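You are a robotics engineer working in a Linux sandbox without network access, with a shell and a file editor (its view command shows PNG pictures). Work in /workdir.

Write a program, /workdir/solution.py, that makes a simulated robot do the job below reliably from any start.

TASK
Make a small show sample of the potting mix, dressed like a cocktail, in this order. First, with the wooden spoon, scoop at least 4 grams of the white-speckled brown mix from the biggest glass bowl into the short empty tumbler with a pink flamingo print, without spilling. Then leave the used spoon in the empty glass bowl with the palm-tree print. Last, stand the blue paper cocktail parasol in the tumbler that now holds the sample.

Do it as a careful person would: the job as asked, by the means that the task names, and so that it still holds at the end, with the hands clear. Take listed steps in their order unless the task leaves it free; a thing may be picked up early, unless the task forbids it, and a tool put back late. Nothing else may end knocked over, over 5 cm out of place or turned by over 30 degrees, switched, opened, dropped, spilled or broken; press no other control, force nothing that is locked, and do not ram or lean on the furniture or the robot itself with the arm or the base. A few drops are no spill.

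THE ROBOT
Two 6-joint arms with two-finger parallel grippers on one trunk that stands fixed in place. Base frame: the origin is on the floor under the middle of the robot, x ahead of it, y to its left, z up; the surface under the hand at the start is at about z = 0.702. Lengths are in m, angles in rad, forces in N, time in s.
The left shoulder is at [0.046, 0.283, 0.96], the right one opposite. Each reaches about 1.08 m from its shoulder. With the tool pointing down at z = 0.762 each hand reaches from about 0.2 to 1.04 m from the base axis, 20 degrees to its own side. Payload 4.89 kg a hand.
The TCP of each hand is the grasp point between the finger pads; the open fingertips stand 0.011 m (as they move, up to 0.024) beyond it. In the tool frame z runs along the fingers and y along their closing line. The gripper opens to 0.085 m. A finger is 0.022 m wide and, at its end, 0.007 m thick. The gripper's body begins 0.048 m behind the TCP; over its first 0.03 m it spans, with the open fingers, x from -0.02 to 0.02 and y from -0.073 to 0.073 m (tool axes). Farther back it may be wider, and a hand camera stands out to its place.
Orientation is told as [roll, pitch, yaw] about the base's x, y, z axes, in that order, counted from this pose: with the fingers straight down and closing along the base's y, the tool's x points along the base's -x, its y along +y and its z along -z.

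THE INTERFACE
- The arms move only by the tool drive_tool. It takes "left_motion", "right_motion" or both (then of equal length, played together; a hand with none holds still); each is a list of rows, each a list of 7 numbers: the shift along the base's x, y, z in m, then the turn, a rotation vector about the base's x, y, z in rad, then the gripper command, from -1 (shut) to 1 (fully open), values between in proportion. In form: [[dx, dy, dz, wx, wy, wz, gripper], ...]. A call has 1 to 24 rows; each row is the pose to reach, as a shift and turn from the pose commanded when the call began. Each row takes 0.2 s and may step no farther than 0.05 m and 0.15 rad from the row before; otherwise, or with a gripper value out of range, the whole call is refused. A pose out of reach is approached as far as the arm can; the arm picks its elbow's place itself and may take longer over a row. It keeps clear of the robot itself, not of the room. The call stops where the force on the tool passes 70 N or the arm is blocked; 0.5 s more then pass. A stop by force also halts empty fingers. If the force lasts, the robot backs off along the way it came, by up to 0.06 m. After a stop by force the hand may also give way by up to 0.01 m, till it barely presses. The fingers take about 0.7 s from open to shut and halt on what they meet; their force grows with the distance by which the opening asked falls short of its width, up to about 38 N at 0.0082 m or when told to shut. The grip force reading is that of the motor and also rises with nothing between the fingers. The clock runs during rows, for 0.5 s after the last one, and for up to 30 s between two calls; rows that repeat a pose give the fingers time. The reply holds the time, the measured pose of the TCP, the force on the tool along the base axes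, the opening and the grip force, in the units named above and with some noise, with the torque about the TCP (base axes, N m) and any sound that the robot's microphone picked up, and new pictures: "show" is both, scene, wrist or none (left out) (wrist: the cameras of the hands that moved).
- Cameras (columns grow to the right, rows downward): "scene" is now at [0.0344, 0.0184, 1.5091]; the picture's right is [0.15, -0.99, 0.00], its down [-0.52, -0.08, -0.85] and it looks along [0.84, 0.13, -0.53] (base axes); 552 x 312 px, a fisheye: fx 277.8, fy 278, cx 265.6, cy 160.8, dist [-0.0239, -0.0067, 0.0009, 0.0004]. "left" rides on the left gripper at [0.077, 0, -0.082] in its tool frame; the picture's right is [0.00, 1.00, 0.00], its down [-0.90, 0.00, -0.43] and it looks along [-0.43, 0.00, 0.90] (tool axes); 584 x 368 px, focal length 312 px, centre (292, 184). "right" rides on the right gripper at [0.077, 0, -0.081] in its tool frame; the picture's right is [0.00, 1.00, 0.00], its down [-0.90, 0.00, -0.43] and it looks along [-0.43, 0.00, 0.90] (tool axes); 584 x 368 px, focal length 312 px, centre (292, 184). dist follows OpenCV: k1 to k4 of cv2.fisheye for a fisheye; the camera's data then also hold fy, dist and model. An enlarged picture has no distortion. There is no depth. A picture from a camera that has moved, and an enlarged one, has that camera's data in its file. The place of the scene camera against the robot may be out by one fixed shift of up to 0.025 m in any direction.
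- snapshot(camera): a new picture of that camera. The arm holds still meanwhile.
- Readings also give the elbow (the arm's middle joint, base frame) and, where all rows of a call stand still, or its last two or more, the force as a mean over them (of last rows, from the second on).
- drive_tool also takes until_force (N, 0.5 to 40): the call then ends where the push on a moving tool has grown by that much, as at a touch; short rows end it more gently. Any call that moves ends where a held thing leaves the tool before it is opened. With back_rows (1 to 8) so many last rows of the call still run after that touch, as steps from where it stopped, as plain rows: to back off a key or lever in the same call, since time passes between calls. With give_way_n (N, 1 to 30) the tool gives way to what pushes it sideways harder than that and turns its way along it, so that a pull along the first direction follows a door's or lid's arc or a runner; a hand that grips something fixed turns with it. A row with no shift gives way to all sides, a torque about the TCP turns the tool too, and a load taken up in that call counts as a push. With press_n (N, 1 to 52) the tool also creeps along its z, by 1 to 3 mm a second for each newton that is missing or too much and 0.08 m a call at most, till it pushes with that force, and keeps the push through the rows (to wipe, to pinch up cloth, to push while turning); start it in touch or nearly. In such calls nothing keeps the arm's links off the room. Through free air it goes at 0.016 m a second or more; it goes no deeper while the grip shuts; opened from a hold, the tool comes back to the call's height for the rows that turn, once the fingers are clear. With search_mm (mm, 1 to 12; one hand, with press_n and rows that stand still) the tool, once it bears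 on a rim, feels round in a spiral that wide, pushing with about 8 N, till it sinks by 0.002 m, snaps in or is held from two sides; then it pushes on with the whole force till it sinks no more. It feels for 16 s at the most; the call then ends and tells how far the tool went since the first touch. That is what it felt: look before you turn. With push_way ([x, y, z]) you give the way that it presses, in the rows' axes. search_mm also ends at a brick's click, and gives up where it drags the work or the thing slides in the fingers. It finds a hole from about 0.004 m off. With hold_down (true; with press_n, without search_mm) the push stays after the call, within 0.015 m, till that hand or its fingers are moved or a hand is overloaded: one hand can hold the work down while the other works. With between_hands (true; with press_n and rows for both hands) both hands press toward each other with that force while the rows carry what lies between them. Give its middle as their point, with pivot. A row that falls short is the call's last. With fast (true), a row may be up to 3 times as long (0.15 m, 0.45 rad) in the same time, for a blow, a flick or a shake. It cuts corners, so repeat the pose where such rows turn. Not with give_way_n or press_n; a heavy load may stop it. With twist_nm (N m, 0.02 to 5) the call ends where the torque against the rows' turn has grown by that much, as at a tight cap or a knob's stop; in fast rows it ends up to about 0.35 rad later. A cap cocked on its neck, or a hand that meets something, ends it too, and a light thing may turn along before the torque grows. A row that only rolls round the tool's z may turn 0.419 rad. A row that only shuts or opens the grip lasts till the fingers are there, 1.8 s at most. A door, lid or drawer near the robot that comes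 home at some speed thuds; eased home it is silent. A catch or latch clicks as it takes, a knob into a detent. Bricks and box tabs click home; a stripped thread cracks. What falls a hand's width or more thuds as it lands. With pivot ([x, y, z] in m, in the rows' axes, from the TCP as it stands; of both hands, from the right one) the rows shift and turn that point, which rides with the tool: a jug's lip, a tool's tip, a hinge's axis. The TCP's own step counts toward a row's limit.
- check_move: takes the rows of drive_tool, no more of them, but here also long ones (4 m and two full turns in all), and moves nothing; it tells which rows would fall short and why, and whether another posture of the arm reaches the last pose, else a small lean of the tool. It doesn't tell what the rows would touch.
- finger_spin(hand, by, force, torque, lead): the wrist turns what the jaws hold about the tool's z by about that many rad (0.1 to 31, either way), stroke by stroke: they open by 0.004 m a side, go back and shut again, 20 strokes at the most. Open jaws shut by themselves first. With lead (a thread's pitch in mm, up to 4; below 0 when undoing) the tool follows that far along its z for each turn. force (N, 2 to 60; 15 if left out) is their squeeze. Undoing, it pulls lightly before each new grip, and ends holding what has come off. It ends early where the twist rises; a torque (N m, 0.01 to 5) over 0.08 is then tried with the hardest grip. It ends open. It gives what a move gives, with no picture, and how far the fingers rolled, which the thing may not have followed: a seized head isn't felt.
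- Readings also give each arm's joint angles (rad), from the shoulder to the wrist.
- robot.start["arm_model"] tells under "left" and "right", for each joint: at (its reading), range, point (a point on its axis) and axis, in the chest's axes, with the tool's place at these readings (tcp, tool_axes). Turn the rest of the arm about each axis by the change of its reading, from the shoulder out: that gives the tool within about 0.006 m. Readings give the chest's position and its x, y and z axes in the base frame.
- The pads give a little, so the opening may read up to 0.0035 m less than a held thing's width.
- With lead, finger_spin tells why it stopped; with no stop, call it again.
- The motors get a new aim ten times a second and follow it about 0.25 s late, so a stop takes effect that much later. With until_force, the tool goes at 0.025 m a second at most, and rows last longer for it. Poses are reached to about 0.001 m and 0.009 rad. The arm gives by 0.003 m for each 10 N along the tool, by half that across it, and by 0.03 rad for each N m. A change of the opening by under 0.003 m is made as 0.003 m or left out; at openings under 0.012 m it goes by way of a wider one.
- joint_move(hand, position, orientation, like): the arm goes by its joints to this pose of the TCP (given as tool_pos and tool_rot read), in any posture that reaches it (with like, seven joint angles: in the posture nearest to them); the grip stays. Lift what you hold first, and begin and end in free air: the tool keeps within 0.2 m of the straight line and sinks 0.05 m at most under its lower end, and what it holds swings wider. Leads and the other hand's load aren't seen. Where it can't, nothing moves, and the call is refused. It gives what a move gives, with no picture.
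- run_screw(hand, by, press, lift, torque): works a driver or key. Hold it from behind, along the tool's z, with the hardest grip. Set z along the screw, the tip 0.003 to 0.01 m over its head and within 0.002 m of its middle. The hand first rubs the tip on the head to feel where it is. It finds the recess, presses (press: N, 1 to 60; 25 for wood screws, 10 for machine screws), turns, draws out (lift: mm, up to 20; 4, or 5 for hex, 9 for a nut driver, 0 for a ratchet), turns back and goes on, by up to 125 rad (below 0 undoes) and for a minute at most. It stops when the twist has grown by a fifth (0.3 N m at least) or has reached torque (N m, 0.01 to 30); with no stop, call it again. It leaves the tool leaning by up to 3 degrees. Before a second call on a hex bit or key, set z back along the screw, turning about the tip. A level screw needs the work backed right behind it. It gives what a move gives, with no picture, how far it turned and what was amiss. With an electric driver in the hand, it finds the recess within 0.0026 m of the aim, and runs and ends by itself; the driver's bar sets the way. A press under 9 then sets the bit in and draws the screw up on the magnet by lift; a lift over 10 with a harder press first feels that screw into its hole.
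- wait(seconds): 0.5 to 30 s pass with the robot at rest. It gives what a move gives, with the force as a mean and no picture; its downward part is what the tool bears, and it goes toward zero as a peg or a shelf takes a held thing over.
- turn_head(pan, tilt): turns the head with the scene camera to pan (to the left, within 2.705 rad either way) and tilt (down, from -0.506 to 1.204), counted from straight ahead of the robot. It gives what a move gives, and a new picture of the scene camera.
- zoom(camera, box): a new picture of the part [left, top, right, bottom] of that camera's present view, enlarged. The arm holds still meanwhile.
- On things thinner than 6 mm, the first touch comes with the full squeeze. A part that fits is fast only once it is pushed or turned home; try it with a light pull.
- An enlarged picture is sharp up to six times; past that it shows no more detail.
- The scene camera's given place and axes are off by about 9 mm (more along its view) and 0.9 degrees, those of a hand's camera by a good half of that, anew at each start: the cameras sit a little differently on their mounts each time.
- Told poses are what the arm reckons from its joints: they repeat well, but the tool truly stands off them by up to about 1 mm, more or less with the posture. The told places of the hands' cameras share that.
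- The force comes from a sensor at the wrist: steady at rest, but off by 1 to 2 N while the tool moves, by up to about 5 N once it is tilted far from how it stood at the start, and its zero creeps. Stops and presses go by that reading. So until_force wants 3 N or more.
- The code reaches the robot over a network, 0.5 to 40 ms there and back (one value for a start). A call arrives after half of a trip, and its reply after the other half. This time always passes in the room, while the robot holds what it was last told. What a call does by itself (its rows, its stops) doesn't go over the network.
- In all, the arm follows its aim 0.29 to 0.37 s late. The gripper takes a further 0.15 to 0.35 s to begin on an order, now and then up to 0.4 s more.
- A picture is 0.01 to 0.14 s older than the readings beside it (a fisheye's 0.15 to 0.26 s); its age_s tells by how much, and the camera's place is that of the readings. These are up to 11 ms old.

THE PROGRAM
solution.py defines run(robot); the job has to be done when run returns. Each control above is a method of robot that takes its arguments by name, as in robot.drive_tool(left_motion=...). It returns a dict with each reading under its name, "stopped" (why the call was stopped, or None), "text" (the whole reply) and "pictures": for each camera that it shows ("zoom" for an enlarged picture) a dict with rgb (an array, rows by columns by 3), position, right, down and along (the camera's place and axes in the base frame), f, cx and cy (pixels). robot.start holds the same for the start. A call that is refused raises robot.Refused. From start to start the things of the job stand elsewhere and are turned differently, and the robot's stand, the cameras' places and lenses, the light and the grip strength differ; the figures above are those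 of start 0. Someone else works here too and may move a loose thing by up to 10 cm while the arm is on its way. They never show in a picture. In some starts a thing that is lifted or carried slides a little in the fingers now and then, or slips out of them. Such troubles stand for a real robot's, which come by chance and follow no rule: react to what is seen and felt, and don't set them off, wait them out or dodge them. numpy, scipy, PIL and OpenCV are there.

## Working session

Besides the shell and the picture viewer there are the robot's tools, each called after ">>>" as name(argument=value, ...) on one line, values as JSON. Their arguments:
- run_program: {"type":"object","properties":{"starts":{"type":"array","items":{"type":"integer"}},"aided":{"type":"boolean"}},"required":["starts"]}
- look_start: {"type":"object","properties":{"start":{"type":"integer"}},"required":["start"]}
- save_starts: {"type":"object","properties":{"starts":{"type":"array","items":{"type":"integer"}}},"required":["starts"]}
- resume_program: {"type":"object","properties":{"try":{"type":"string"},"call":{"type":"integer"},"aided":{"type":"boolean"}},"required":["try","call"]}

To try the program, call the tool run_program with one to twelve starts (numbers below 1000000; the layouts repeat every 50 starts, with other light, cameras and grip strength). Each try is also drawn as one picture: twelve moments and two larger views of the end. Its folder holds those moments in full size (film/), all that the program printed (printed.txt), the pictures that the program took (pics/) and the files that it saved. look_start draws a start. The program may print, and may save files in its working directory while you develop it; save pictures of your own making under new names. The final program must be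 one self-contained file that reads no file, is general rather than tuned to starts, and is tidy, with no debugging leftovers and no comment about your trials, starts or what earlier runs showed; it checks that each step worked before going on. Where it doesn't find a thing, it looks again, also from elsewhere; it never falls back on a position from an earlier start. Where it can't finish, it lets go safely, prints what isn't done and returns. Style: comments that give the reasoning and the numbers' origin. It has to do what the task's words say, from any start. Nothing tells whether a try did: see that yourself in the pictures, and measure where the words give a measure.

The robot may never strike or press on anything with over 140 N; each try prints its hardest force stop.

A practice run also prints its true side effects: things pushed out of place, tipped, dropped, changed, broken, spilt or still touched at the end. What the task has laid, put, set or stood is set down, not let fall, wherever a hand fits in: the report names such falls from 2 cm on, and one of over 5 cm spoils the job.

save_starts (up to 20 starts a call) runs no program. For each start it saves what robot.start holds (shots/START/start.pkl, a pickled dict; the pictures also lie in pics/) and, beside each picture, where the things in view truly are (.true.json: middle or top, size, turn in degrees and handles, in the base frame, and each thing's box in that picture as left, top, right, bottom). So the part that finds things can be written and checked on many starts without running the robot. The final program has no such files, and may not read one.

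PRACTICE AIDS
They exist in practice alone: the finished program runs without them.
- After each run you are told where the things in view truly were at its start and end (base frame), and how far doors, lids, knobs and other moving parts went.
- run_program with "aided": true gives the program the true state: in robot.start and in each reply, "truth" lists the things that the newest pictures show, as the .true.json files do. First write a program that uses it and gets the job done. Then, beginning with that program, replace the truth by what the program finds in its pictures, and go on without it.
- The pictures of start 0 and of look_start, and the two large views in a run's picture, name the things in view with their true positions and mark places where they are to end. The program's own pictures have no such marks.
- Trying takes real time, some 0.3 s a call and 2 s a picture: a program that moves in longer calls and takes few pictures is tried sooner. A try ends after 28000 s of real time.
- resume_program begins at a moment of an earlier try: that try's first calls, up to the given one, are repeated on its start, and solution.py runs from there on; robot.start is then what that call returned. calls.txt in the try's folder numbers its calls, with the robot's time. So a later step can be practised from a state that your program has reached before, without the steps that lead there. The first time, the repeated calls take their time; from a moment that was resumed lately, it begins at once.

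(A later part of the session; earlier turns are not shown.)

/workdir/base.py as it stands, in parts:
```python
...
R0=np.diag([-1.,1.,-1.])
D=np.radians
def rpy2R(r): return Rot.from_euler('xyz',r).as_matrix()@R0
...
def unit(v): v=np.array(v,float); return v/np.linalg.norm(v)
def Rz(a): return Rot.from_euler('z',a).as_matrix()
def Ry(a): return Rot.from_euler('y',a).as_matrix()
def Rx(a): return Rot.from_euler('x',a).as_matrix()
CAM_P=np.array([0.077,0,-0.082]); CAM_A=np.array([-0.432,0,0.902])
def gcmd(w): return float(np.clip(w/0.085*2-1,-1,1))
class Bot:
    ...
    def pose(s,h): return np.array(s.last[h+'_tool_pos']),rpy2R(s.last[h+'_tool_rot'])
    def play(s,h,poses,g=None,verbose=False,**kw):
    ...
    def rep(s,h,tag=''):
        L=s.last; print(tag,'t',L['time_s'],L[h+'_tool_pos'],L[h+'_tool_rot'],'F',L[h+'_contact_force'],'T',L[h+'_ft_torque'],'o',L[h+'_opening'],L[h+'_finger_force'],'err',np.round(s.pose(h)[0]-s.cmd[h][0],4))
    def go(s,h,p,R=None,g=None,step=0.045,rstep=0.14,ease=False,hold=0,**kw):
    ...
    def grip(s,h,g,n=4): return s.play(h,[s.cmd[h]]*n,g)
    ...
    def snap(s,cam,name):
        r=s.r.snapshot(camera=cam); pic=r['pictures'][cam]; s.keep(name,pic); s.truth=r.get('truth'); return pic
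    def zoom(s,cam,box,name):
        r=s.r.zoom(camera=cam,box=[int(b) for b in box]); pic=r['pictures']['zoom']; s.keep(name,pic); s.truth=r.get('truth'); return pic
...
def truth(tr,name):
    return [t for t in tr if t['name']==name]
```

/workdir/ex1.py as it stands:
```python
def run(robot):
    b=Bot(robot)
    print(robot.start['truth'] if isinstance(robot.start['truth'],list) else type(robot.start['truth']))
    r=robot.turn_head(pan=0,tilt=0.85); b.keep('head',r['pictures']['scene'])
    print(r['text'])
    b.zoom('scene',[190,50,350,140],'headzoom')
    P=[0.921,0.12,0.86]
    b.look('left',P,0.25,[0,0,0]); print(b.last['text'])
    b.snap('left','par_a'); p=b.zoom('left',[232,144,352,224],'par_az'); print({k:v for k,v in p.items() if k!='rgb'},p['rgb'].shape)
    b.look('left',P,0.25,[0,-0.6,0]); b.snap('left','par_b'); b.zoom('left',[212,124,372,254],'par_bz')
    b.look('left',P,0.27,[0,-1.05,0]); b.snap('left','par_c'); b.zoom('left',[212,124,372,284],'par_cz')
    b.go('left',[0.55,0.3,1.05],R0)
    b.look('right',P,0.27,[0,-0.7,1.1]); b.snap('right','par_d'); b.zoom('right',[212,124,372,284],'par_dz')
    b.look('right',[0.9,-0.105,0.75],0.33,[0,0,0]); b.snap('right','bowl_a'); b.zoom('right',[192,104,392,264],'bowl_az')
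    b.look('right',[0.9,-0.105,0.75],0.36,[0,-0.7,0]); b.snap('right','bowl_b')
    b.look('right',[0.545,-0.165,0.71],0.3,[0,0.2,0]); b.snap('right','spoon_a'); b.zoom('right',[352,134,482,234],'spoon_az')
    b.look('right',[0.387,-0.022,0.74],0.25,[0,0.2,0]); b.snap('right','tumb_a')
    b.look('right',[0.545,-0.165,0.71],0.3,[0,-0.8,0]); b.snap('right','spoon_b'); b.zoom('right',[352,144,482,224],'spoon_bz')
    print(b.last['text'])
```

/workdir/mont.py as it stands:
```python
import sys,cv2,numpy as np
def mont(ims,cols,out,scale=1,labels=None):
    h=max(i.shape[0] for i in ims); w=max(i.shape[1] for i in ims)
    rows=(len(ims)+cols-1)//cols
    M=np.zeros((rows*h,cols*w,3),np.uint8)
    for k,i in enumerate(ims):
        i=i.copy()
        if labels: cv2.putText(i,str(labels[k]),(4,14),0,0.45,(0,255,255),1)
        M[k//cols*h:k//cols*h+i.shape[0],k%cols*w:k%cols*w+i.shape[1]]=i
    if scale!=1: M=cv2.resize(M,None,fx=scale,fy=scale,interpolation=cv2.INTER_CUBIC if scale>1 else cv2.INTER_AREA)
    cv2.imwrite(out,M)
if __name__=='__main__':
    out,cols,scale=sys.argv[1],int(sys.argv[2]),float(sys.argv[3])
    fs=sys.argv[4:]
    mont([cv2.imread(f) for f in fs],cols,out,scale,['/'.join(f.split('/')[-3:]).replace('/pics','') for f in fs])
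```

View /workdir/view/a.png

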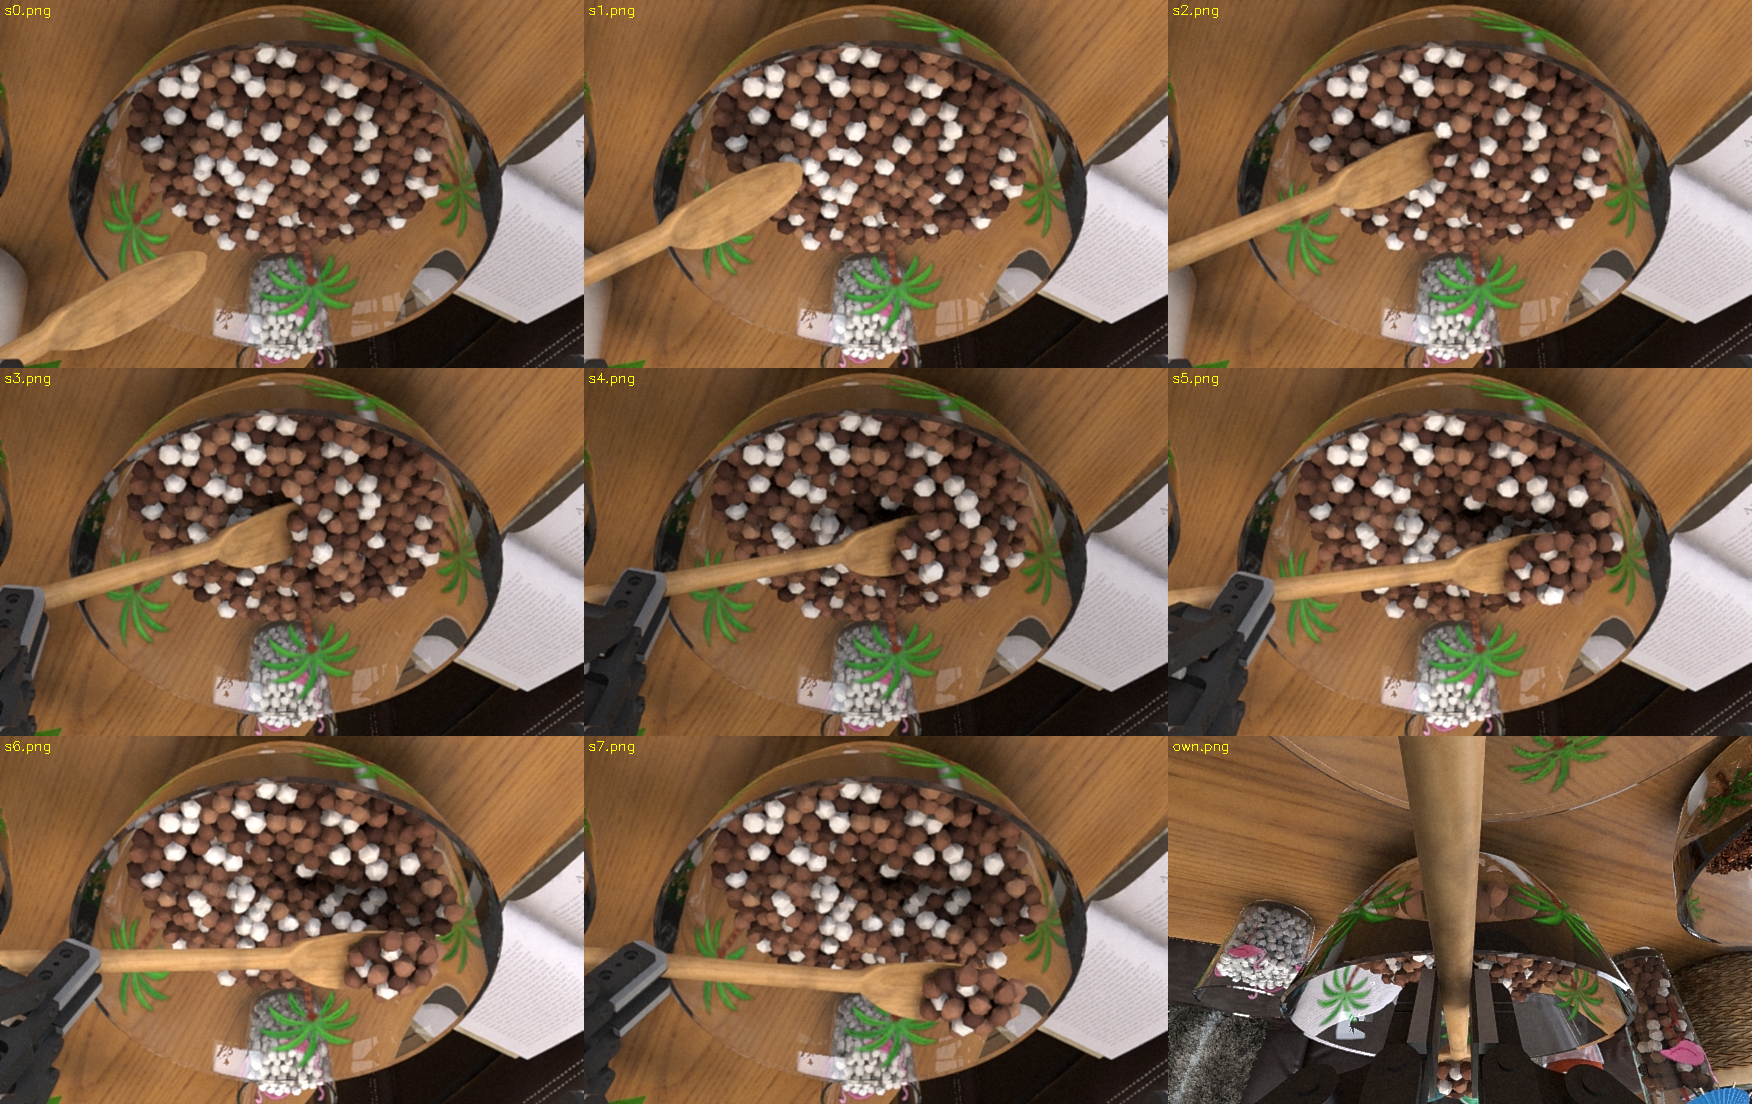

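```bash
cd /workdir; cat > t.py <<'E'
from base import *
u,v=np.meshgrid(np.linspace(0,6.283,80),np.linspace(0,1.5708,12))
P=np.c_[(-0.041+0.041*np.cos(u)*np.cos(v)**.7).ravel(),(0.024*np.sin(u)*np.cos(v)**.7).ravel(),(0.005-0.011*np.sin(v)).ravel()]
P=np.r_[P,np.c_[np.linspace(-0.08,-0.2,30),np.zeros(30),np.full(30,-0.0055)]]
for th in [0,10,20,25,30,35,40,50,60]:
    out=[]
    for r in [0.008,0.012,0.016,0.02,0.024,0.028]:
        Q=P@Ry(D(th)).T+[r,0,0]
        for z in np.arange(0.03,-0.06,-0.0005):
            rad=np.hypot(Q[:,0],Q[:,1]); d=np.hypot(np.maximum(np.abs(rad-0.035)-0.0015,0),np.maximum(Q[:,2]+z,0))
            if d.min()<0.004: break
        out.append(round(z*1000,1))
    print(th,[float(o) for o in out])
E
python3 t.py
cat > ex4.py <<'E'
L=0.222; A=D(28); PAD=0.0235
def tool(tip,h,th,roll=0):
    S=Rz(h)@Ry(th)@Rx(roll); R=S@Ry(-A)@R0
    return np.array(tip)-S[:,0]*L-R[:,2]*PAD,R
def spath(b,W,n,**kw):
    W=np.array(W,float); t=np.linspace(0,1,len(W)); u=np.arange(1,n+1)/n; u=(1-np.cos(np.pi*u))/2
    Q=PchipInterpolator(t,W)(u)
    return b.play('right',[tool(q[:3],*D(q[3:])) for q in Q],**kw)
def near(tr,name,p): return np.array(min(truth(tr,name),key=lambda t:np.linalg.norm(np.array(t['centre'][:2])-p))['centre'])
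def pr(b,tag,*names):
    print(tag,b.last['time_s'],[(t['name'][:9],t['centre'],t['yaw'],t['tilt']) for n in names for t in truth(b.truth,n)])
def run(robot):
    b=Bot(robot)
    b.go('left',[0.45,0.3,1.1],R0)
    r=robot.turn_head(pan=0,tilt=0.85); tr=r['truth']
    sp=truth(tr,'wooden spoon')[0]; h=D(sp['yaw']); u=np.array([np.cos(h),np.sin(h),0])
    B=near(tr,'big palm-print bowl',[0,0])*[1,1,0]; T=near(tr,'flamingo tumbler',[0,0])*[1,1,0]; M=near(tr,'medium palm-print bowl',[0,0])*[1,1,0]; P=near(tr,'paper cocktail parasol',[0,0])
    tip=np.array([*sp['centre'][:2],0.708])+u*0.1495
    p,R=tool(tip,h,0)
    b.go('right',p+[0,0,0.2],R,g=gcmd(0.028)); b.snap('right','above'); pr(b,'above','wooden spoon','medium palm-print bowl')
    b.go('right',p+[0,0,0.012],step=0.02); b.rep('right')
    b.go('right',p+[0,0,-0.01],until_force=4,step=0.002); b.rep('right','touch'); print(p)
    b.go('right',b.pose('right')[0]+[0,0,0.001])
    b.grip('right',-1); b.rep('right','gripped'); b.snap('right','gripped')
    b.go('right',b.cmd['right'][0]+[0,0,0.17],step=0.02); b.snap('right','lifted'); pr(b,'lift','wooden spoon','medium palm-print bowl')
    hd=np.degrees(np.arctan2(B[1]+0.42,B[0]-0.06))-5; u=np.array([np.cos(D(hd)),np.sin(D(hd)),0])
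    w=lambda r,z,th,ro=0:[*(B+u*r+[0,0,z]),hd,th,ro]
    b.go('right',*tool(B-u*0.15+[0,0,0.89],D(hd),0))
    b.go('right',*tool(B-u*0.04+[0,0,0.80],D(hd),D(38)))
    spath(b,[w(-0.04,0.80,38),w(-0.04,0.775,41),w(0,0.747,37),w(0.035,0.744,30),w(0.06,0.753,22),w(0.075,0.772,17),w(0.07,0.80,8),w(0.05,0.825,0)],48)
    b.snap('right','loaded'); pr(b,'loaded','wooden spoon','big palm-print bowl')
    spath(b,[w(0.05,0.825,0),w(0.05,0.825,0,9),w(0.05,0.825,0,-9),w(0.05,0.825,0)],16)
    b.snap('right','shed')
    tumb=lambda r,z,th:[*(T+[0,r,0.787+z]),90,th,0]
    R=rpy2R([0,-0.25,-1.57]); b.go('left',T+[0,0,0.79]-R@(CAM_P+CAM_A*0.33),R); b.rep('left')
    spath(b,[w(0.05,0.825,0),w(0.03,0.85,-2)],6)
    spath(b,[w(0.03,0.85,-2),tumb(0.028,0.05,-2)],24)
    spath(b,[tumb(0.028,0.05,-2),tumb(0.028,0.011,0)],8)
    b.zoom('left',[212,124,372,244],'p0'); pr(b,'p0','wooden spoon','flamingo tumbler')
    W=[tumb(0.028,0.011,0),tumb(0.022,-0.004,20),tumb(0.017,-0.012,30),tumb(0.014,-0.02,40),tumb(0.012,-0.026,50),tumb(0.012,-0.03,58)]
    for i in range(1,len(W)):
        spath(b,W[i-1:i+1],8); b.zoom('left',[212,124,372,244],'p%d'%i); pr(b,'p','wooden spoon','flamingo tumbler'); b.rep('right')
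    spath(b,[W[-1],tumb(0.0,0.04,55)],8); b.zoom('left',[212,124,372,244],'p6')
    hd=25; u=np.array([np.cos(D(hd)),np.sin(D(hd)),0]); m=lambda r,z,th:[*(M+u*r+[0,0,z]),hd,th,0]
    spath(b,[tumb(0.0,0.04,55),tumb(0,0.07,28)],8)
    spath(b,[tumb(0,0.07,28),m(0.02,0.85,28)],16)
    R=rpy2R([0,-0.5,-1.2]); b.go('left',M+[-0.02,0,0.76]-R@(CAM_P+CAM_A*0.40),R); b.rep('left')
    spath(b,[m(0.02,0.85,28),m(0.045,0.735,27)],12);b.zoom('left',[152,94,432,274],'m0'); pr(b,'m0','wooden spoon','medium palm-print bowl')
    spath(b,[m(0.045,0.735,27),m(0.05,0.726,26)],4);b.zoom('left',[152,94,432,274],'m1'); pr(b,'m1','wooden spoon','medium palm-print bowl'); b.rep('right')
    b.grip('right',gcmd(0.035)); p,R=b.cmd['right']; b.go('right',p-R[:,2]*0.05+[0,0,0.05]);b.zoom('left',[152,94,432,274],'m2'); pr(b,'m2','wooden spoon','medium palm-print bowl')
    b.go('right',[0.45,-0.4,1.1],R0)
    ax=unit([-0.465,-0.04,0.884]); K=P+ax*0.05; R=rpy2R([0,-D(28),0])
    b.go('left',K-R[:,2]*0.12,R,g=gcmd(0.02)); b.snap('left','k0'); pr(b,'k0','paper cocktail parasol')
    b.go('left',K-R[:,2]*(0.024+0.004),step=0.02); b.snap('left','k1'); b.zoom('left',[232,184,352,284],'k1z')
    b.go('left',K-R[:,2]*(0.024-0.0055),step=0.003); b.zoom('left',[232,184,352,284],'k2z'); b.rep('left')
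    b.grip('left',-1); b.rep('left'); b.zoom('left',[232,184,352,284],'k3z'); pr(b,'k3','paper cocktail parasol')
    b.go('left',b.cmd['left'][0]-R[:,2]*0.12,step=0.01); b.snap('left','k4'); pr(b,'k4','paper cocktail parasol'); b.rep('left')
    b.go('left',T+[0,0,0.97],R0); b.snap('left','k5'); pr(b,'k5','paper cocktail parasol','flamingo tumbler'); b.rep('left')
    R=rpy2R([0,-1.0,1.57]); b.go('right',T+[0,0,0.90]-R@(CAM_P+CAM_A*0.33),R); b.zoom('right',[212,124,372,244],'k6')
    b.go('left',T+[0,0,0.85]); b.zoom('right',[192,24,392,184],'k7')
    b.go('left',T+[0,0,0.712+0.1+0.0185],until_force=3,step=0.003); b.rep('left'); b.zoom('right',[192,24,392,184],'k8'); pr(b,'k8','paper cocktail parasol','flamingo tumbler')
    b.grip('left',gcmd(0.03)); b.go('left',T+[0,0,1.0]); b.zoom('right',[192,24,392,184],'k9'); pr(b,'k9','paper cocktail parasol','flamingo tumbler')
E
cat base.py ex4.py > solution.py
```

```text
0 [-59.5, -59.5, -59.5, -59.5, -59.5, -59.5]
10 [-59.5, -59.5, -59.5, -59.5, -59.5, -59.5]
20 [-59.5, -59.5, -59.5, -59.5, -59.5, -59.5]
25 [-59.5, -59.5, -59.5, -59.5, -59.5, -59.5]
30 [-59.5, -59.5, -59.5, -59.5, -59.5, -59.5]
35 [-59.5, -59.5, -59.5, -59.5, -59.5, -59.5]
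40 [-59.5, -59.5, -59.5, -59.5, -59.5, -59.5]
50 [-59.5, -59.5, -59.5, -59.5, -59.5, -59.5]
60 [-59.5, -59.5, -59.5, -59.5, -59.5, -59.5]
/workdir/t.py:3: RuntimeWarning: invalid value encountered in power
  P=np.c_[(-0.041+0.041*np.cos(u)*np.cos(v)**.7).ravel(),(0.024*np.sin(u)*np.cos(v)**.7).ravel(),(0.005-0.011*np.sin(v)).ravel()]
```

>>> run_program(starts=[0], aided=true)

```text
start 0: the program ran to its end; ended at 100 s after 68 calls; force stops 0; side effects: none; picture: runs/007_start0/film.png
truly, at the start (base frame, m): wooden spoon middle [0.545, -0.165, 0.71], turned 88.0 degrees; big palm-print bowl middle [0.9, -0.105, 0.758], turned -90.0 degrees; flamingo tumbler middle [0.387, -0.022, 0.745], turned 75.0 degrees; medium palm-print bowl middle [0.675, -0.175, 0.742], turned -85.0 degrees; paper cocktail parasol middle [0.921, 0.12, 0.83], turned -85.0 degrees; small nursery pot middle [0.595, -0.42, 0.744], turned -90.0 degrees; potted climbing plant middle [0.79, -0.37, 0.815], turned -90.0 degrees; small flamingo bowl middle [0.71, 0.195, 0.738], turned -35.0 degrees; plain glass tumbler middle [0.615, 0.325, 0.745], turned -20.0 degrees; palm-print tumbler middle [0.74, 0.335, 0.745], turned 0.0 degrees; flour scoop middle [0.565, 0.13, 0.723], turned -86.0 degrees; flamingo stirrer middle [0.938, 0.129, 0.808], turned -89.0 degrees; spotted paper straw middle [0.942, 0.115, 0.825], turned -88.0 degrees; small palm-print bowl middle [0.725, 0.025, 0.738], turned -70.0 degrees; potted tradescantia middle [0.909, 0.259, 0.863], turned -90.0 degrees; kitchen scale middle [0.635, -0.625, 0.711], turned -90.0 degrees
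truly, at the end (base frame, m): wooden spoon middle [0.534, -0.229, 0.71], turned 89.0 degrees; big palm-print bowl middle [0.9, -0.105, 0.758], turned -90.0 degrees; flamingo tumbler middle [0.387, -0.022, 0.745], turned 75.0 degrees; medium palm-print bowl middle [0.675, -0.175, 0.742], turned -85.0 degrees; paper cocktail parasol middle [0.373, -0.026, 0.756], turned -84.0 degrees; small nursery pot middle [0.595, -0.42, 0.744], turned -90.0 degrees; flour scoop middle [0.565, 0.13, 0.723], turned -86.0 degrees; left table drawer middle [0.455, 0.007, 0.597], slid to 0.0 (shut 0.0, open 0.3); small palm-print bowl middle [0.725, 0.025, 0.738], turned -70.0 degrees; potted climbing plant middle [0.79, -0.37, 0.815], turned -90.0 degrees
truly, parts that move: left table drawer slides from 0 (shut) to 300 (open) mm: 0 at the start, 0 to 0 on the way, 0 at the end
52.8 [('wooden sp', [0.534, -0.229, 0.71], 89.0, 0), ('flamingo ', [0.387, -0.022, 0.745], 75.0, 0)]
 t 52.8 [0.3872, -0.1728, 0.9333] [0.0, 0.215, 1.574] F [0.4, 0.2, 0.5] T [-0.03, 0.07, -0.02] o 0.0 30.7 err [0.0002 0.0004 0.0006]
p 55.1 [('wooden sp', [0.534, -0.229, 0.71], 89.0, 0), ('flamingo ', [0.387, -0.022, 0.745], 75.0, 0)]
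 t 55.1 [0.3874, -0.143, 0.9524] [0.004, 0.386, 1.576] F [0.7, 0.4, 0.4] T [-0.04, 0.08, -0.02] o 0.0 30.8 err [ 0.0004  0.0009 -0.0005]
p 57.3 [('wooden sp', [0.534, -0.229, 0.71], 89.0, 0), ('flamingo ', [0.387, -0.022, 0.745], 75.0, 0)]
 t 57.3 [0.387, -0.1149, 0.966] [0.002, 0.527, 1.576] F [1.2, 1.0, 1.4] T [-0.03, 0.14, -0.07] o 0.0 31.0 err [0.     0.001  0.0004]
 t 67.2 [0.5766, 0.028, 0.9583] [-0.004, -0.497, -1.202] F [-0.3, 1.0, 3.4] T [0.07, 0.04, -0.02] o 0.0851 0.1 err [ 0.0005  0.0001 -0.0004]
m0 70.2 [('wooden sp', [0.534, -0.229, 0.71], 89.0, 0), ('medium pa', [0.675, -0.175, 0.742], -85.0, 0)]
m1 71.6 [('wooden sp', [0.534, -0.229, 0.71], 89.0, 0), ('medium pa', [0.675, -0.175, 0.742], -85.0, 0)]
 t 71.6 [0.539, -0.2379, 0.8461] [0.005, -0.031, 0.435] F [-0.5, -0.2, 0.2] T [0.03, -0.08, 0.0] o 0.0 30.4 err [ 0.0003  0.0006 -0.0007]
m2 74.7 [('wooden sp', [0.534, -0.229, 0.71], 89.0, 0), ('medium pa', [0.675, -0.175, 0.742], -85.0, 0)]
k0 79.0 [('paper coc', [0.921, 0.12, 0.83], -85.0, 28)]
 t 82.1 [0.8892, 0.1175, 0.8904] [-0.005, -0.491, 0.002] F [0.1, 2.6, 1.4] T [-0.32, 0.11, -0.18] o 0.0203 0.0 err [ 0.0001 -0.0005 -0.0002]
 t 84.0 [0.8891, 0.1176, 0.8906] [-0.003, -0.492, 0.002] F [-0.2, 2.9, 2.0] T [-0.3, 0.09, -0.17] o 0.0032 33.5 err [ 0.     -0.0004  0.    ]
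k3 84.0 [('paper coc', [0.922, 0.119, 0.831], -86.0, 29)]
k4 87.2 [('paper coc', [0.866, 0.119, 0.937], -86.0, 29)]
 t 87.2 [0.8332, 0.1182, 0.9966] [-0.005, -0.491, 0.002] F [-0.9, 1.4, 0.7] T [-0.18, -0.06, -0.13] o 0.0032 33.0 err [0.0005 0.0002 0.0001]
k5 90.3 [('paper coc', [0.388, -0.021, 0.902], -86.0, 1), ('flamingo ', [0.387, -0.022, 0.745], 75.0, 0)]
 t 90.3 [0.3869, -0.022, 0.9696] [0.002, 0.0, -0.003] F [0.4, 0.4, 0.5] T [-0.05, 0.07, -0.01] o 0.0032 33.0 err [-0.0001 -0.     -0.0004]
 t 96.8 [0.3876, -0.0222, 0.8301] [0.002, 0.002, -0.003] F [0.5, 0.9, 1.3] T [-0.12, 0.08, 0.02] o 0.0032 32.7 err [ 0.0006 -0.0002 -0.0004]
k8 96.8 [('paper coc', [0.388, -0.021, 0.762], -86.0, 1), ('flamingo ', [0.387, -0.022, 0.745], 75.0, 0)]
k9 100.1 [('paper coc', [0.373, -0.026, 0.756], -84.0, 27), ('flamingo ', [0.387, -0.022, 0.745], 75.0, 0)]
```

```bash
cd /workdir/runs/007_start0; head -12 printed.txt | cut -c1-220; python3 ../../mont.py ../../view/a.png 3 1 above.png gripped.png k0.png k1.png k2z.png k3z.png k6.png k8.png k9.png
```

```text
above 5.9 [('wooden sp', [0.545, -0.165, 0.71], 88.0, 0), ('medium pa', [0.675, -0.175, 0.742], -85.0, 0)]
 t 8.5 [0.5421, -0.2485, 0.7409] [-0.002, -0.492, 1.536] F [-1.2, -0.1, -0.3] T [0.07, -0.16, -0.1] o 0.0276 0.0 err [ 0.     -0.      0.0002]
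STOP stopped in row 3 (right hand): the force on the tool changed by as much as was asked; the commanded pose now lies on the row's line, as far along as the tool got []
touch t 9.7 [0.5421, -0.2489, 0.7394] [-0.002, -0.492, 1.534] F [-1.3, -0.3, 0.4] T [0.07, -0.11, -0.07] o 0.0276 0.3 err [0. 0. 0.]
[ 0.54208475 -0.2484817   0.72874927]
gripped t 12.3 [0.5419, -0.2488, 0.7406] [-0.003, -0.492, 1.534] F [-1.3, -0.3, -0.8] T [0.1, -0.16, -0.1] o 0.0 30.7 err [-0.0002  0.0001  0.0002]
lift 14.7 [('wooden sp', [0.534, -0.229, 0.71], 89.0, 0), ('medium pa', [0.675, -0.175, 0.742], -85.0, 0)]
loaded 29.8 [('wooden sp', [0.534, -0.229, 0.71], 89.0, 0), ('big palm-', [0.9, -0.105, 0.758], -90.0, 0)]
 t 36.7 [0.3869, 0.0946, 0.9829] [-0.002, -0.248, -1.569] F [0.0, -0.4, 2.2] T [0.11, 0.0, 0.0] o 0.0851 0.0 err [-0.     -0.0003  0.0002]
p0 46.1 [('wooden sp', [0.534, -0.229, 0.71], 89.0, 0), ('flamingo ', [0.387, -0.022, 0.745], 75.0, 0)]
p 48.3 [('wooden sp', [0.534, -0.229, 0.71], 89.0, 0), ('flamingo ', [0.387, -0.022, 0.745], 75.0, 0)]
 t 48.3 [0.387, -0.2112, 0.8822] [0.005, -0.134, 1.569] F [-0.2, -0.4, -0.3] T [0.06, -0.03, -0.03] o 0.0 30.5 err [0.     0.0007 0.    ]
```

View /workdir/view/a.png

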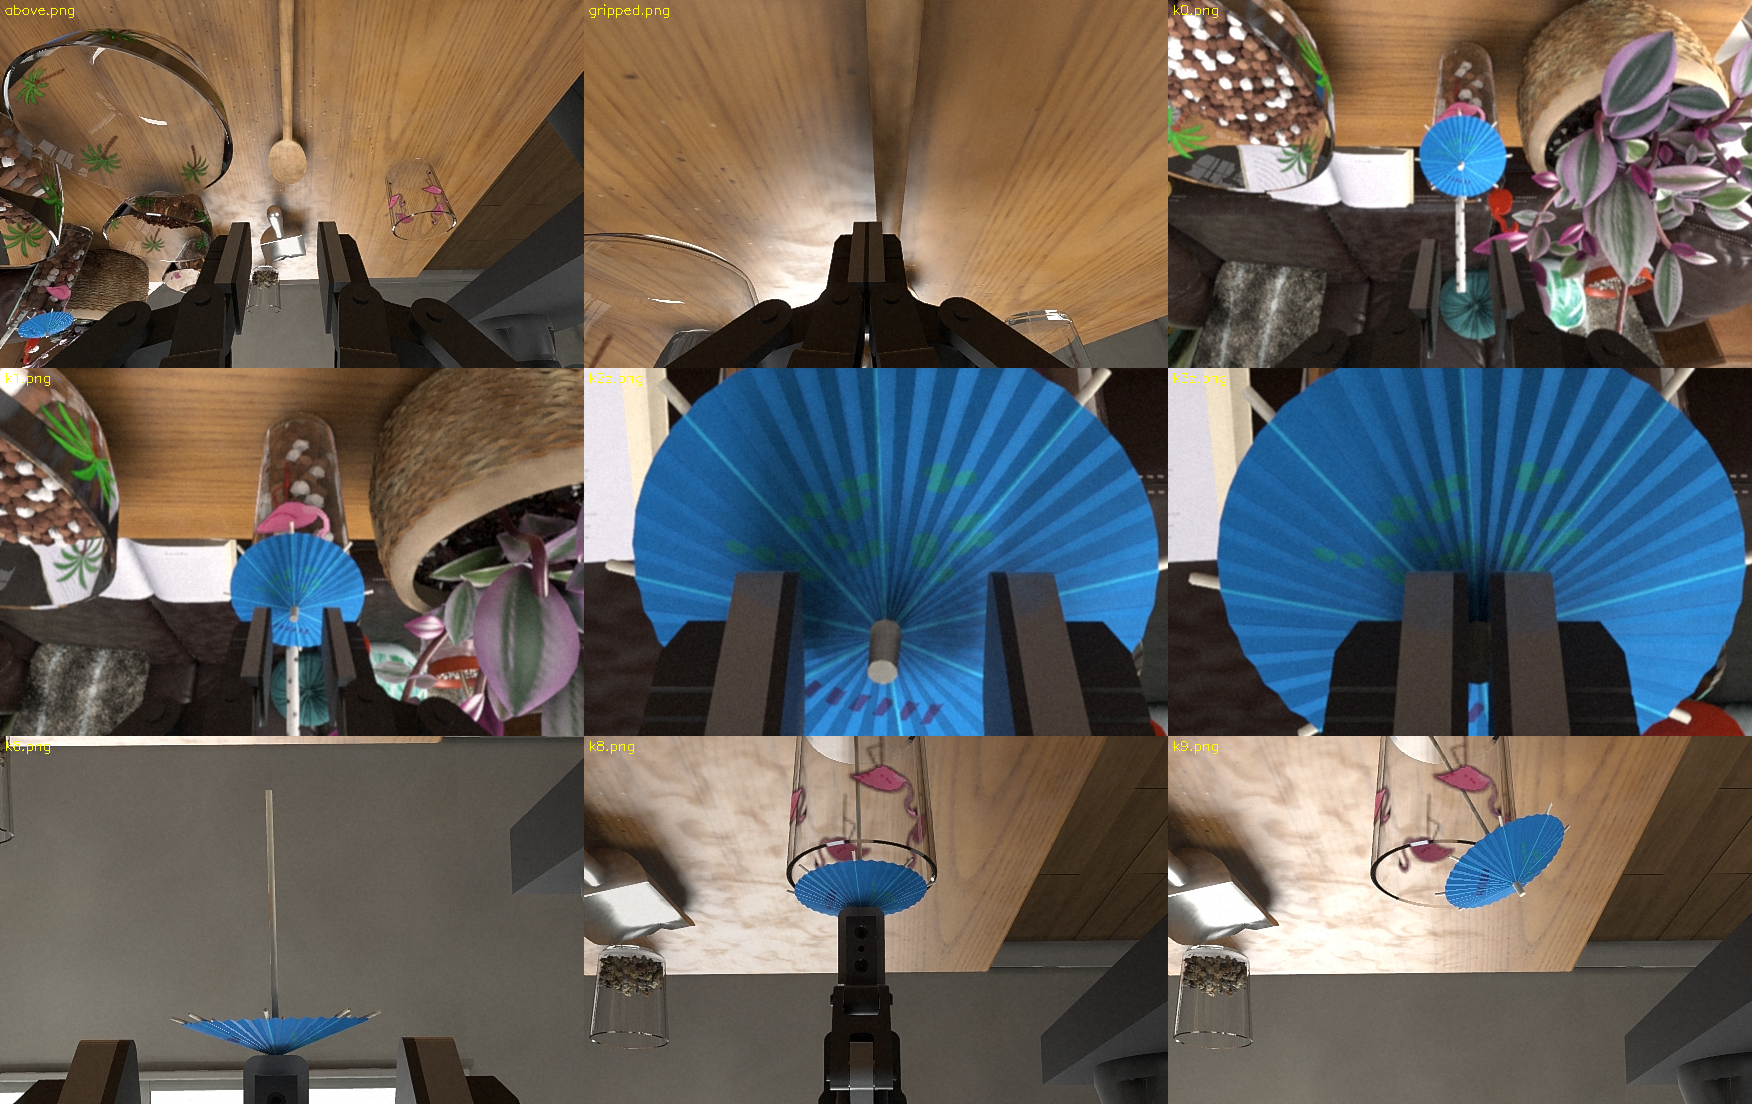

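```bash
cd /workdir; sed -i 's/1.5708/1.57/' t.py; python3 t.py
python3 - <<'E'
s=open('ex4.py').read()
a=s.index("    tip=np.array([*sp['centre']"); e=s.index("    hd=np.degrees")
new='''    def cam(h,c,rpy):
        R=rpy2R(rpy); b.go(h,np.array(c)-R@CAM_P,R)
    def inhand(tag):
        t=truth(b.truth,'wooden spoon')
        if t:
            p,R=b.pose('right'); S=R@R0@Ry(A); print(' INHAND',tag,b.last['time_s'],np.round(S.T@(np.array(t[0]['centre'])-p-R[:,2]*PAD)*1000,1),np.round(S.T@(np.array(t[0]['handles'][0])-p-R[:,2]*PAD)*1000,1),t[0]['tilt'],b.last['right_opening'])
    cam('right',[0.38,-0.12,1.22],[0,0.25,0]); b.snap('right','v1'); b.zoom('right',[100,200,484,368],'v1z')
    cam('right',[0.62,-0.10,1.22],[0,-0.05,0]); b.snap('right','v2')
    cam('right',B+[-0.16,0,1.06],[0,0,0]); b.snap('right','cB')
    cam('right',M+[-0.07,0,1.08],[0,0.15,0]); b.snap('right','cM')
    cam('right',T+[-0.02,0,1.03],[0,0.25,0]); b.snap('right','cT')
    cam('right',[sp['centre'][0]-0.03,sp['centre'][1],1.03],[0,0.25,0]); b.snap('right','cS')
    for k in range(3):
        sp=truth(b.truth,'wooden spoon')[0]; h=D(sp['yaw']); u=np.array([np.cos(h),np.sin(h),0])
        tip=np.array([*sp['centre'][:2],0.708])+u*0.1495
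        p,R=tool(tip,h,0)
        b.go('right',p+[0,0,0.15],R,g=gcmd(0.028)); b.snap('right','above'); pr(b,'above','wooden spoon','medium palm-print bowl')
        b.go('right',p+[0,0,0.016],step=0.02); b.snap('right','low'); pr(b,'low','wooden spoon','medium palm-print bowl')
        if np.linalg.norm(np.subtract(truth(b.truth,'wooden spoon')[0]['centre'],sp['centre']))<0.003: break
        print('MOVED spoon'); b.go('right',p+[0,0,0.15])
    b.go('right',p+[0,0,-0.01],until_force=4,step=0.002); b.rep('right','touch'); print(p)
    b.go('right',b.pose('right')[0]+[0,0,0.001])
    b.grip('right',-1); b.rep('right','gripped'); b.snap('right','gripped'); inhand('grip')
    b.go('right',b.cmd['right'][0]+[0,0,0.17],step=0.02); b.snap('right','lifted'); inhand('lift')
'''
s=s[:a]+new+s[e:]
s=s.replace("b.go('left',[0.45,0.3,1.1],R0)","b.go('left',[0.45,0.42,1.1],R0)")
s=s.replace("pr(b,'loaded','wooden spoon','big palm-print bowl')","pr(b,'loaded','big palm-print bowl'); inhand('loaded')")
s=s.replace("pr(b,'p0','wooden spoon','flamingo tumbler')","pr(b,'p0','flamingo tumbler'); inhand('p0')")
s=s.replace("pr(b,'p','wooden spoon','flamingo tumbler'); b.rep('right')","inhand('p')")
s=s.replace("b.zoom('left',[212,124,372,244],'p6')","b.zoom('left',[212,124,372,244],'p6'); b.snap('right','own6')")
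s=s.replace("    ax=unit(","    R=rpy2R([0,0.3,0]); b.go('left',T+[0,0,0.73]-R@(CAM_P+CAM_A*0.25),R); b.snap('left','cnt'); b.zoom('left',[212,124,372,244],'cntz')\n    cam('left',[0.66,0.17,1.2],[0,-0.1,0]); b.snap('left','v3')\n    ax=unit(")
s=s.replace("    R=rpy2R([0,-1.0,1.57]); b.go('right',T+[0,0,0.90]-R@(CAM_P+CAM_A*0.33),R); b.zoom('right',[212,124,372,244],'k6')","    R=rpy2R([0,-0.75,1.57]); b.go('right',T+[0,0,0.78]-R@(CAM_P+CAM_A*0.33),R)")
s=s.replace("[192,24,392,184]","[192,104,392,264]")
open('ex4.py','w').write(s)
E
cat base.py ex4.py > solution.py
```

```text
0 [9.5, 9.5, 9.5, 9.5, 9.5, 9.0]
10 [2.5, 2.0, 1.0, -0.0, -0.5, -2.0]
20 [-4.5, -6.0, -7.5, -9.5, -11.0, -3.5]
25 [-8.5, -10.0, -12.0, -14.5, -16.5, -2.5]
30 [-12.0, -14.5, -17.0, -19.5, -22.5, -2.0]
35 [-16.5, -19.0, -22.0, -25.5, -29.5, -1.5]
40 [-20.5, -24.5, -28.0, -32.5, -37.5, -1.0]
50 [-31.5, -37.5, -44.5, -54.0, -54.5, -0.0]
60 [-53.5, -59.5, -59.5, -59.5, -59.5, 1.0]
```

>>> run_program(starts=[1], aided=true)

```text
start 1: the program ran to its end; ended at 122 s after 87 calls; force stops 0; side effects: none; picture: runs/008_start1/film.png
truly, at the start (base frame, m): wooden spoon middle [0.545, -0.115, 0.71], turned 88.0 degrees; big palm-print bowl middle [0.9, -0.056, 0.758], turned -90.0 degrees; flamingo tumbler middle [0.391, 0.049, 0.745], turned -131.0 degrees; medium palm-print bowl middle [0.675, -0.125, 0.742], turned -85.0 degrees; paper cocktail parasol middle [0.921, 0.169, 0.83], turned -85.0 degrees; potted climbing plant middle [0.79, -0.32, 0.815], turned -90.0 degrees; flour scoop middle [0.565, 0.18, 0.723], turned -86.0 degrees; small flamingo bowl middle [0.71, 0.245, 0.738], turned -35.0 degrees; small nursery pot middle [0.595, -0.37, 0.744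], turned -90.0 degrees; plain glass tumbler middle [0.615, 0.375, 0.745], turned -20.0 degrees; small palm-print bowl middle [0.725, 0.075, 0.738], turned -70.0 degrees; palm-print tumbler middle [0.74, 0.385, 0.745], turned 0.0 degrees; flamingo tumbler middle [0.979, -0.21, 0.745], turned -90.0 degrees; potted tradescantia middle [0.909, 0.308, 0.863], turned -90.0 degrees; tall flamingo glass middle [0.929, 0.17, 0.782], turned -90.0 degrees; kitchen scale middle [0.635, -0.575, 0.711], turned -90.0 degrees
truly, at the end (base frame, m): wooden spoon middle [0.605, -0.159, 0.789], turned 25.0 degrees; big palm-print bowl middle [0.9, -0.056, 0.758], turned -90.0 degrees; flamingo tumbler middle [0.391, 0.049, 0.745], turned -131.0 degrees; medium palm-print bowl middle [0.675, -0.125, 0.742], turned -85.0 degrees; paper cocktail parasol middle [0.392, 0.064, 0.756], turned -110.0 degrees; small nursery pot middle [0.595, -0.37, 0.744], turned -90.0 degrees; flour scoop middle [0.565, 0.18, 0.723], turned -86.0 degrees; left table drawer middle [0.455, 0.057, 0.597], slid to 0.0 (shut 0.0, open 0.3); potted climbing plant middle [0.79, -0.32, 0.815], turned -90.0 degrees; small palm-print bowl middle [0.725, 0.075, 0.738], turned -70.0 degrees
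truly, parts that move: left table drawer slides from 0 (shut) to 300 (open) mm: 0 at the start, 0 to 0 on the way, 0 at the end; pull-out reading board slides from 0 (shut) to 150 (open) mm: 150 at the start, 150 to 150 on the way, 150 at the end
.3 -0.6 -4.4] [13.5  0.1 -1.4] 8 0.0119
 t 50.3 [0.3902, 0.1665, 0.9822] [0.0, -0.246, -1.571] F [-0.1, -0.1, 1.0] T [0.06, 0.02, -0.02] o 0.0851 0.1 err [-0.0007  0.0006 -0.0005]
p0 60.3 [('flamingo ', [0.391, 0.049, 0.745], -131.0, 0)]
 INHAND p0 60.3 [72.8 -0.3 -1.4] [12.8 -0.3 -0.9] 6 0.0119
 INHAND p 62.6 [72.9 -0.  -1.8] [13.1 -0.1 -0.9] 23 0.0119
 INHAND p 65.0 [72.7 -0.4 -2.1] [13.  -0.4 -0.6] 33 0.0119
 INHAND p 67.3 [72.1 -0.3 -1.9] [12.6 -0.4 -0.7] 43 0.0119
 INHAND p 69.6 [72.8 -0.  -2. ] [13.2  0.  -1.5] 53 0.0119
 INHAND p 72.0 [71.9 -0.3 -1.9] [12.2 -0.3 -1.2] 61 0.0119
 t 82.2 [0.5751, 0.0782, 0.9585] [-0.004, -0.499, -1.199] F [-0.3, 0.8, 1.9] T [0.04, 0.06, -0.04] o 0.0851 0.0 err [-0.001   0.0003 -0.0002]
m0 85.3 [('wooden sp', [0.594, -0.163, 0.801], 25.0, 30), ('medium pa', [0.675, -0.125, 0.742], -85.0, 0)]
m1 86.9 [('wooden sp', [0.599, -0.161, 0.792], 25.0, 28), ('medium pa', [0.675, -0.125, 0.742], -85.0, 0)]
 t 86.9 [0.5385, -0.1883, 0.8474] [-0.002, -0.039, 0.438] F [0.7, -0.4, 1.1] T [0.07, -0.07, -0.04] o 0.0119 34.1 err [-0.0002  0.0002  0.0006]
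m2 90.1 [('wooden sp', [0.605, -0.159, 0.789], 25.0, 33), ('medium pa', [0.675, -0.125, 0.742], -85.0, 0)]
k0 100.3 [('paper coc', [0.921, 0.169, 0.83], -85.0, 28)]
 t 103.6 [0.8888, 0.167, 0.8905] [0.0, -0.485, -0.003] F [-0.3, -1.4, 1.5] T [0.22, 0.11, 0.06] o 0.0199 0.0 err [-0.0003  0.     -0.0001]
 t 105.7 [0.8887, 0.167, 0.8908] [0.0, -0.487, -0.005] F [-0.3, -1.1, 2.3] T [0.22, 0.1, 0.05] o 0.0032 29.7 err [-0.0004  0.      0.0002]
k3 105.7 [('paper coc', [0.922, 0.169, 0.831], -85.0, 29)]
k4 109.0 [('paper coc', [0.865, 0.168, 0.936], -86.0, 29)]
 t 109.0 [0.8326, 0.1676, 0.996] [0.0, -0.485, -0.003] F [-0.2, -1.2, 1.2] T [0.17, 0.11, 0.05] o 0.0032 28.9 err [-0.0001  0.0006 -0.0005]
k5 112.0 [('paper coc', [0.392, 0.049, 0.899], -85.0, 1), ('flamingo ', [0.391, 0.049, 0.745], -131.0, 0)]
 t 112.0 [0.3906, 0.0492, 0.9692] [-0.002, 0.0, 0.0] F [0.0, -0.1, 0.2] T [0.02, 0.01, -0.04] o 0.0032 29.2 err [-0.0004  0.0002 -0.0008]
STOP stopped in row 3 (left hand): the held thing left the tool; the commanded pose is now the measured one []
 t 118.7 [0.3907, 0.0494, 0.8303] [-0.002, 0.002, 0.0] F [-0.2, -0.5, 0.3] T [0.08, -0.03, 0.0] o 0.0 27.4 err [-0.0003  0.0004 -0.0002]
k8 118.7 [('paper coc', [0.39, 0.054, 0.76], -89.0, 8), ('flamingo ', [0.391, 0.049, 0.745], -131.0, 0)]
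k9 122.1 [('paper coc', [0.392, 0.064, 0.756], -110.0, 26), ('flamingo ', [0.391, 0.049, 0.745], -131.0, 0)]
```

```bash
cd /workdir/runs/008_start1; head -12 printed.txt | cut -c1-200; python3 ../../mont.py ../../view/a.png 4 0.75 p0.png p1.png p2.png p3.png p4.png p5.png p6.png cntz.png m0.png m1.png m2.png k9.png gripped.png lifted.png shed.png own6.png
```

```text
above 17.6 [('wooden sp', [0.545, -0.115, 0.71], 88.0, 0), ('medium pa', [0.675, -0.125, 0.742], -85.0, 0)]
low 19.7 [('wooden sp', [0.545, -0.115, 0.71], 88.0, 0), ('medium pa', [0.675, -0.125, 0.742], -85.0, 0)]
STOP stopped in row 11 (right hand): the force on the tool changed by as much as was asked; the commanded pose now lies on the row's line, as far along as the tool got []
touch t 22.5 [0.5423, -0.1986, 0.7279] [0.0, -0.487, 1.534] F [-0.6, 0.1, 0.1] T [0.04, -0.11, -0.1] o 0.028 0.0 err [0. 0. 0.]
[ 0.54208475 -0.1984817   0.72874927]
gripped t 25.5 [0.5421, -0.1985, 0.7292] [0.0, -0.487, 1.534] F [-0.8, -0.4, 0.1] T [0.04, -0.14, -0.12] o 0.0123 33.4 err [-0.0002  0.0001  0.0003]
 INHAND grip 25.5 [72.5  0.2  1.7] [12.5 -0.  -0.4] 2 0.0123
 INHAND lift 28.0 [72.9  0.1  2.2] [12.9 -0.1 -0.1] 2 0.0123
loaded 43.3 [('big palm-', [0.9, -0.056, 0.758], -90.0, 0)]
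 INHAND loaded 43.3 [72.3 -0.6 -4.4] [13.5  0.1 -1.4] 8 0.0119
 t 50.3 [0.3902, 0.1665, 0.9822] [0.0, -0.246, -1.571] F [-0.1, -0.1, 1.0] T [0.06, 0.02, -0.02] o 0.0851 0.1 err [-0.0007  0.0006 -0.0005]
p0 60.3 [('flamingo ', [0.391, 0.049, 0.745], -131.0, 0)]
```

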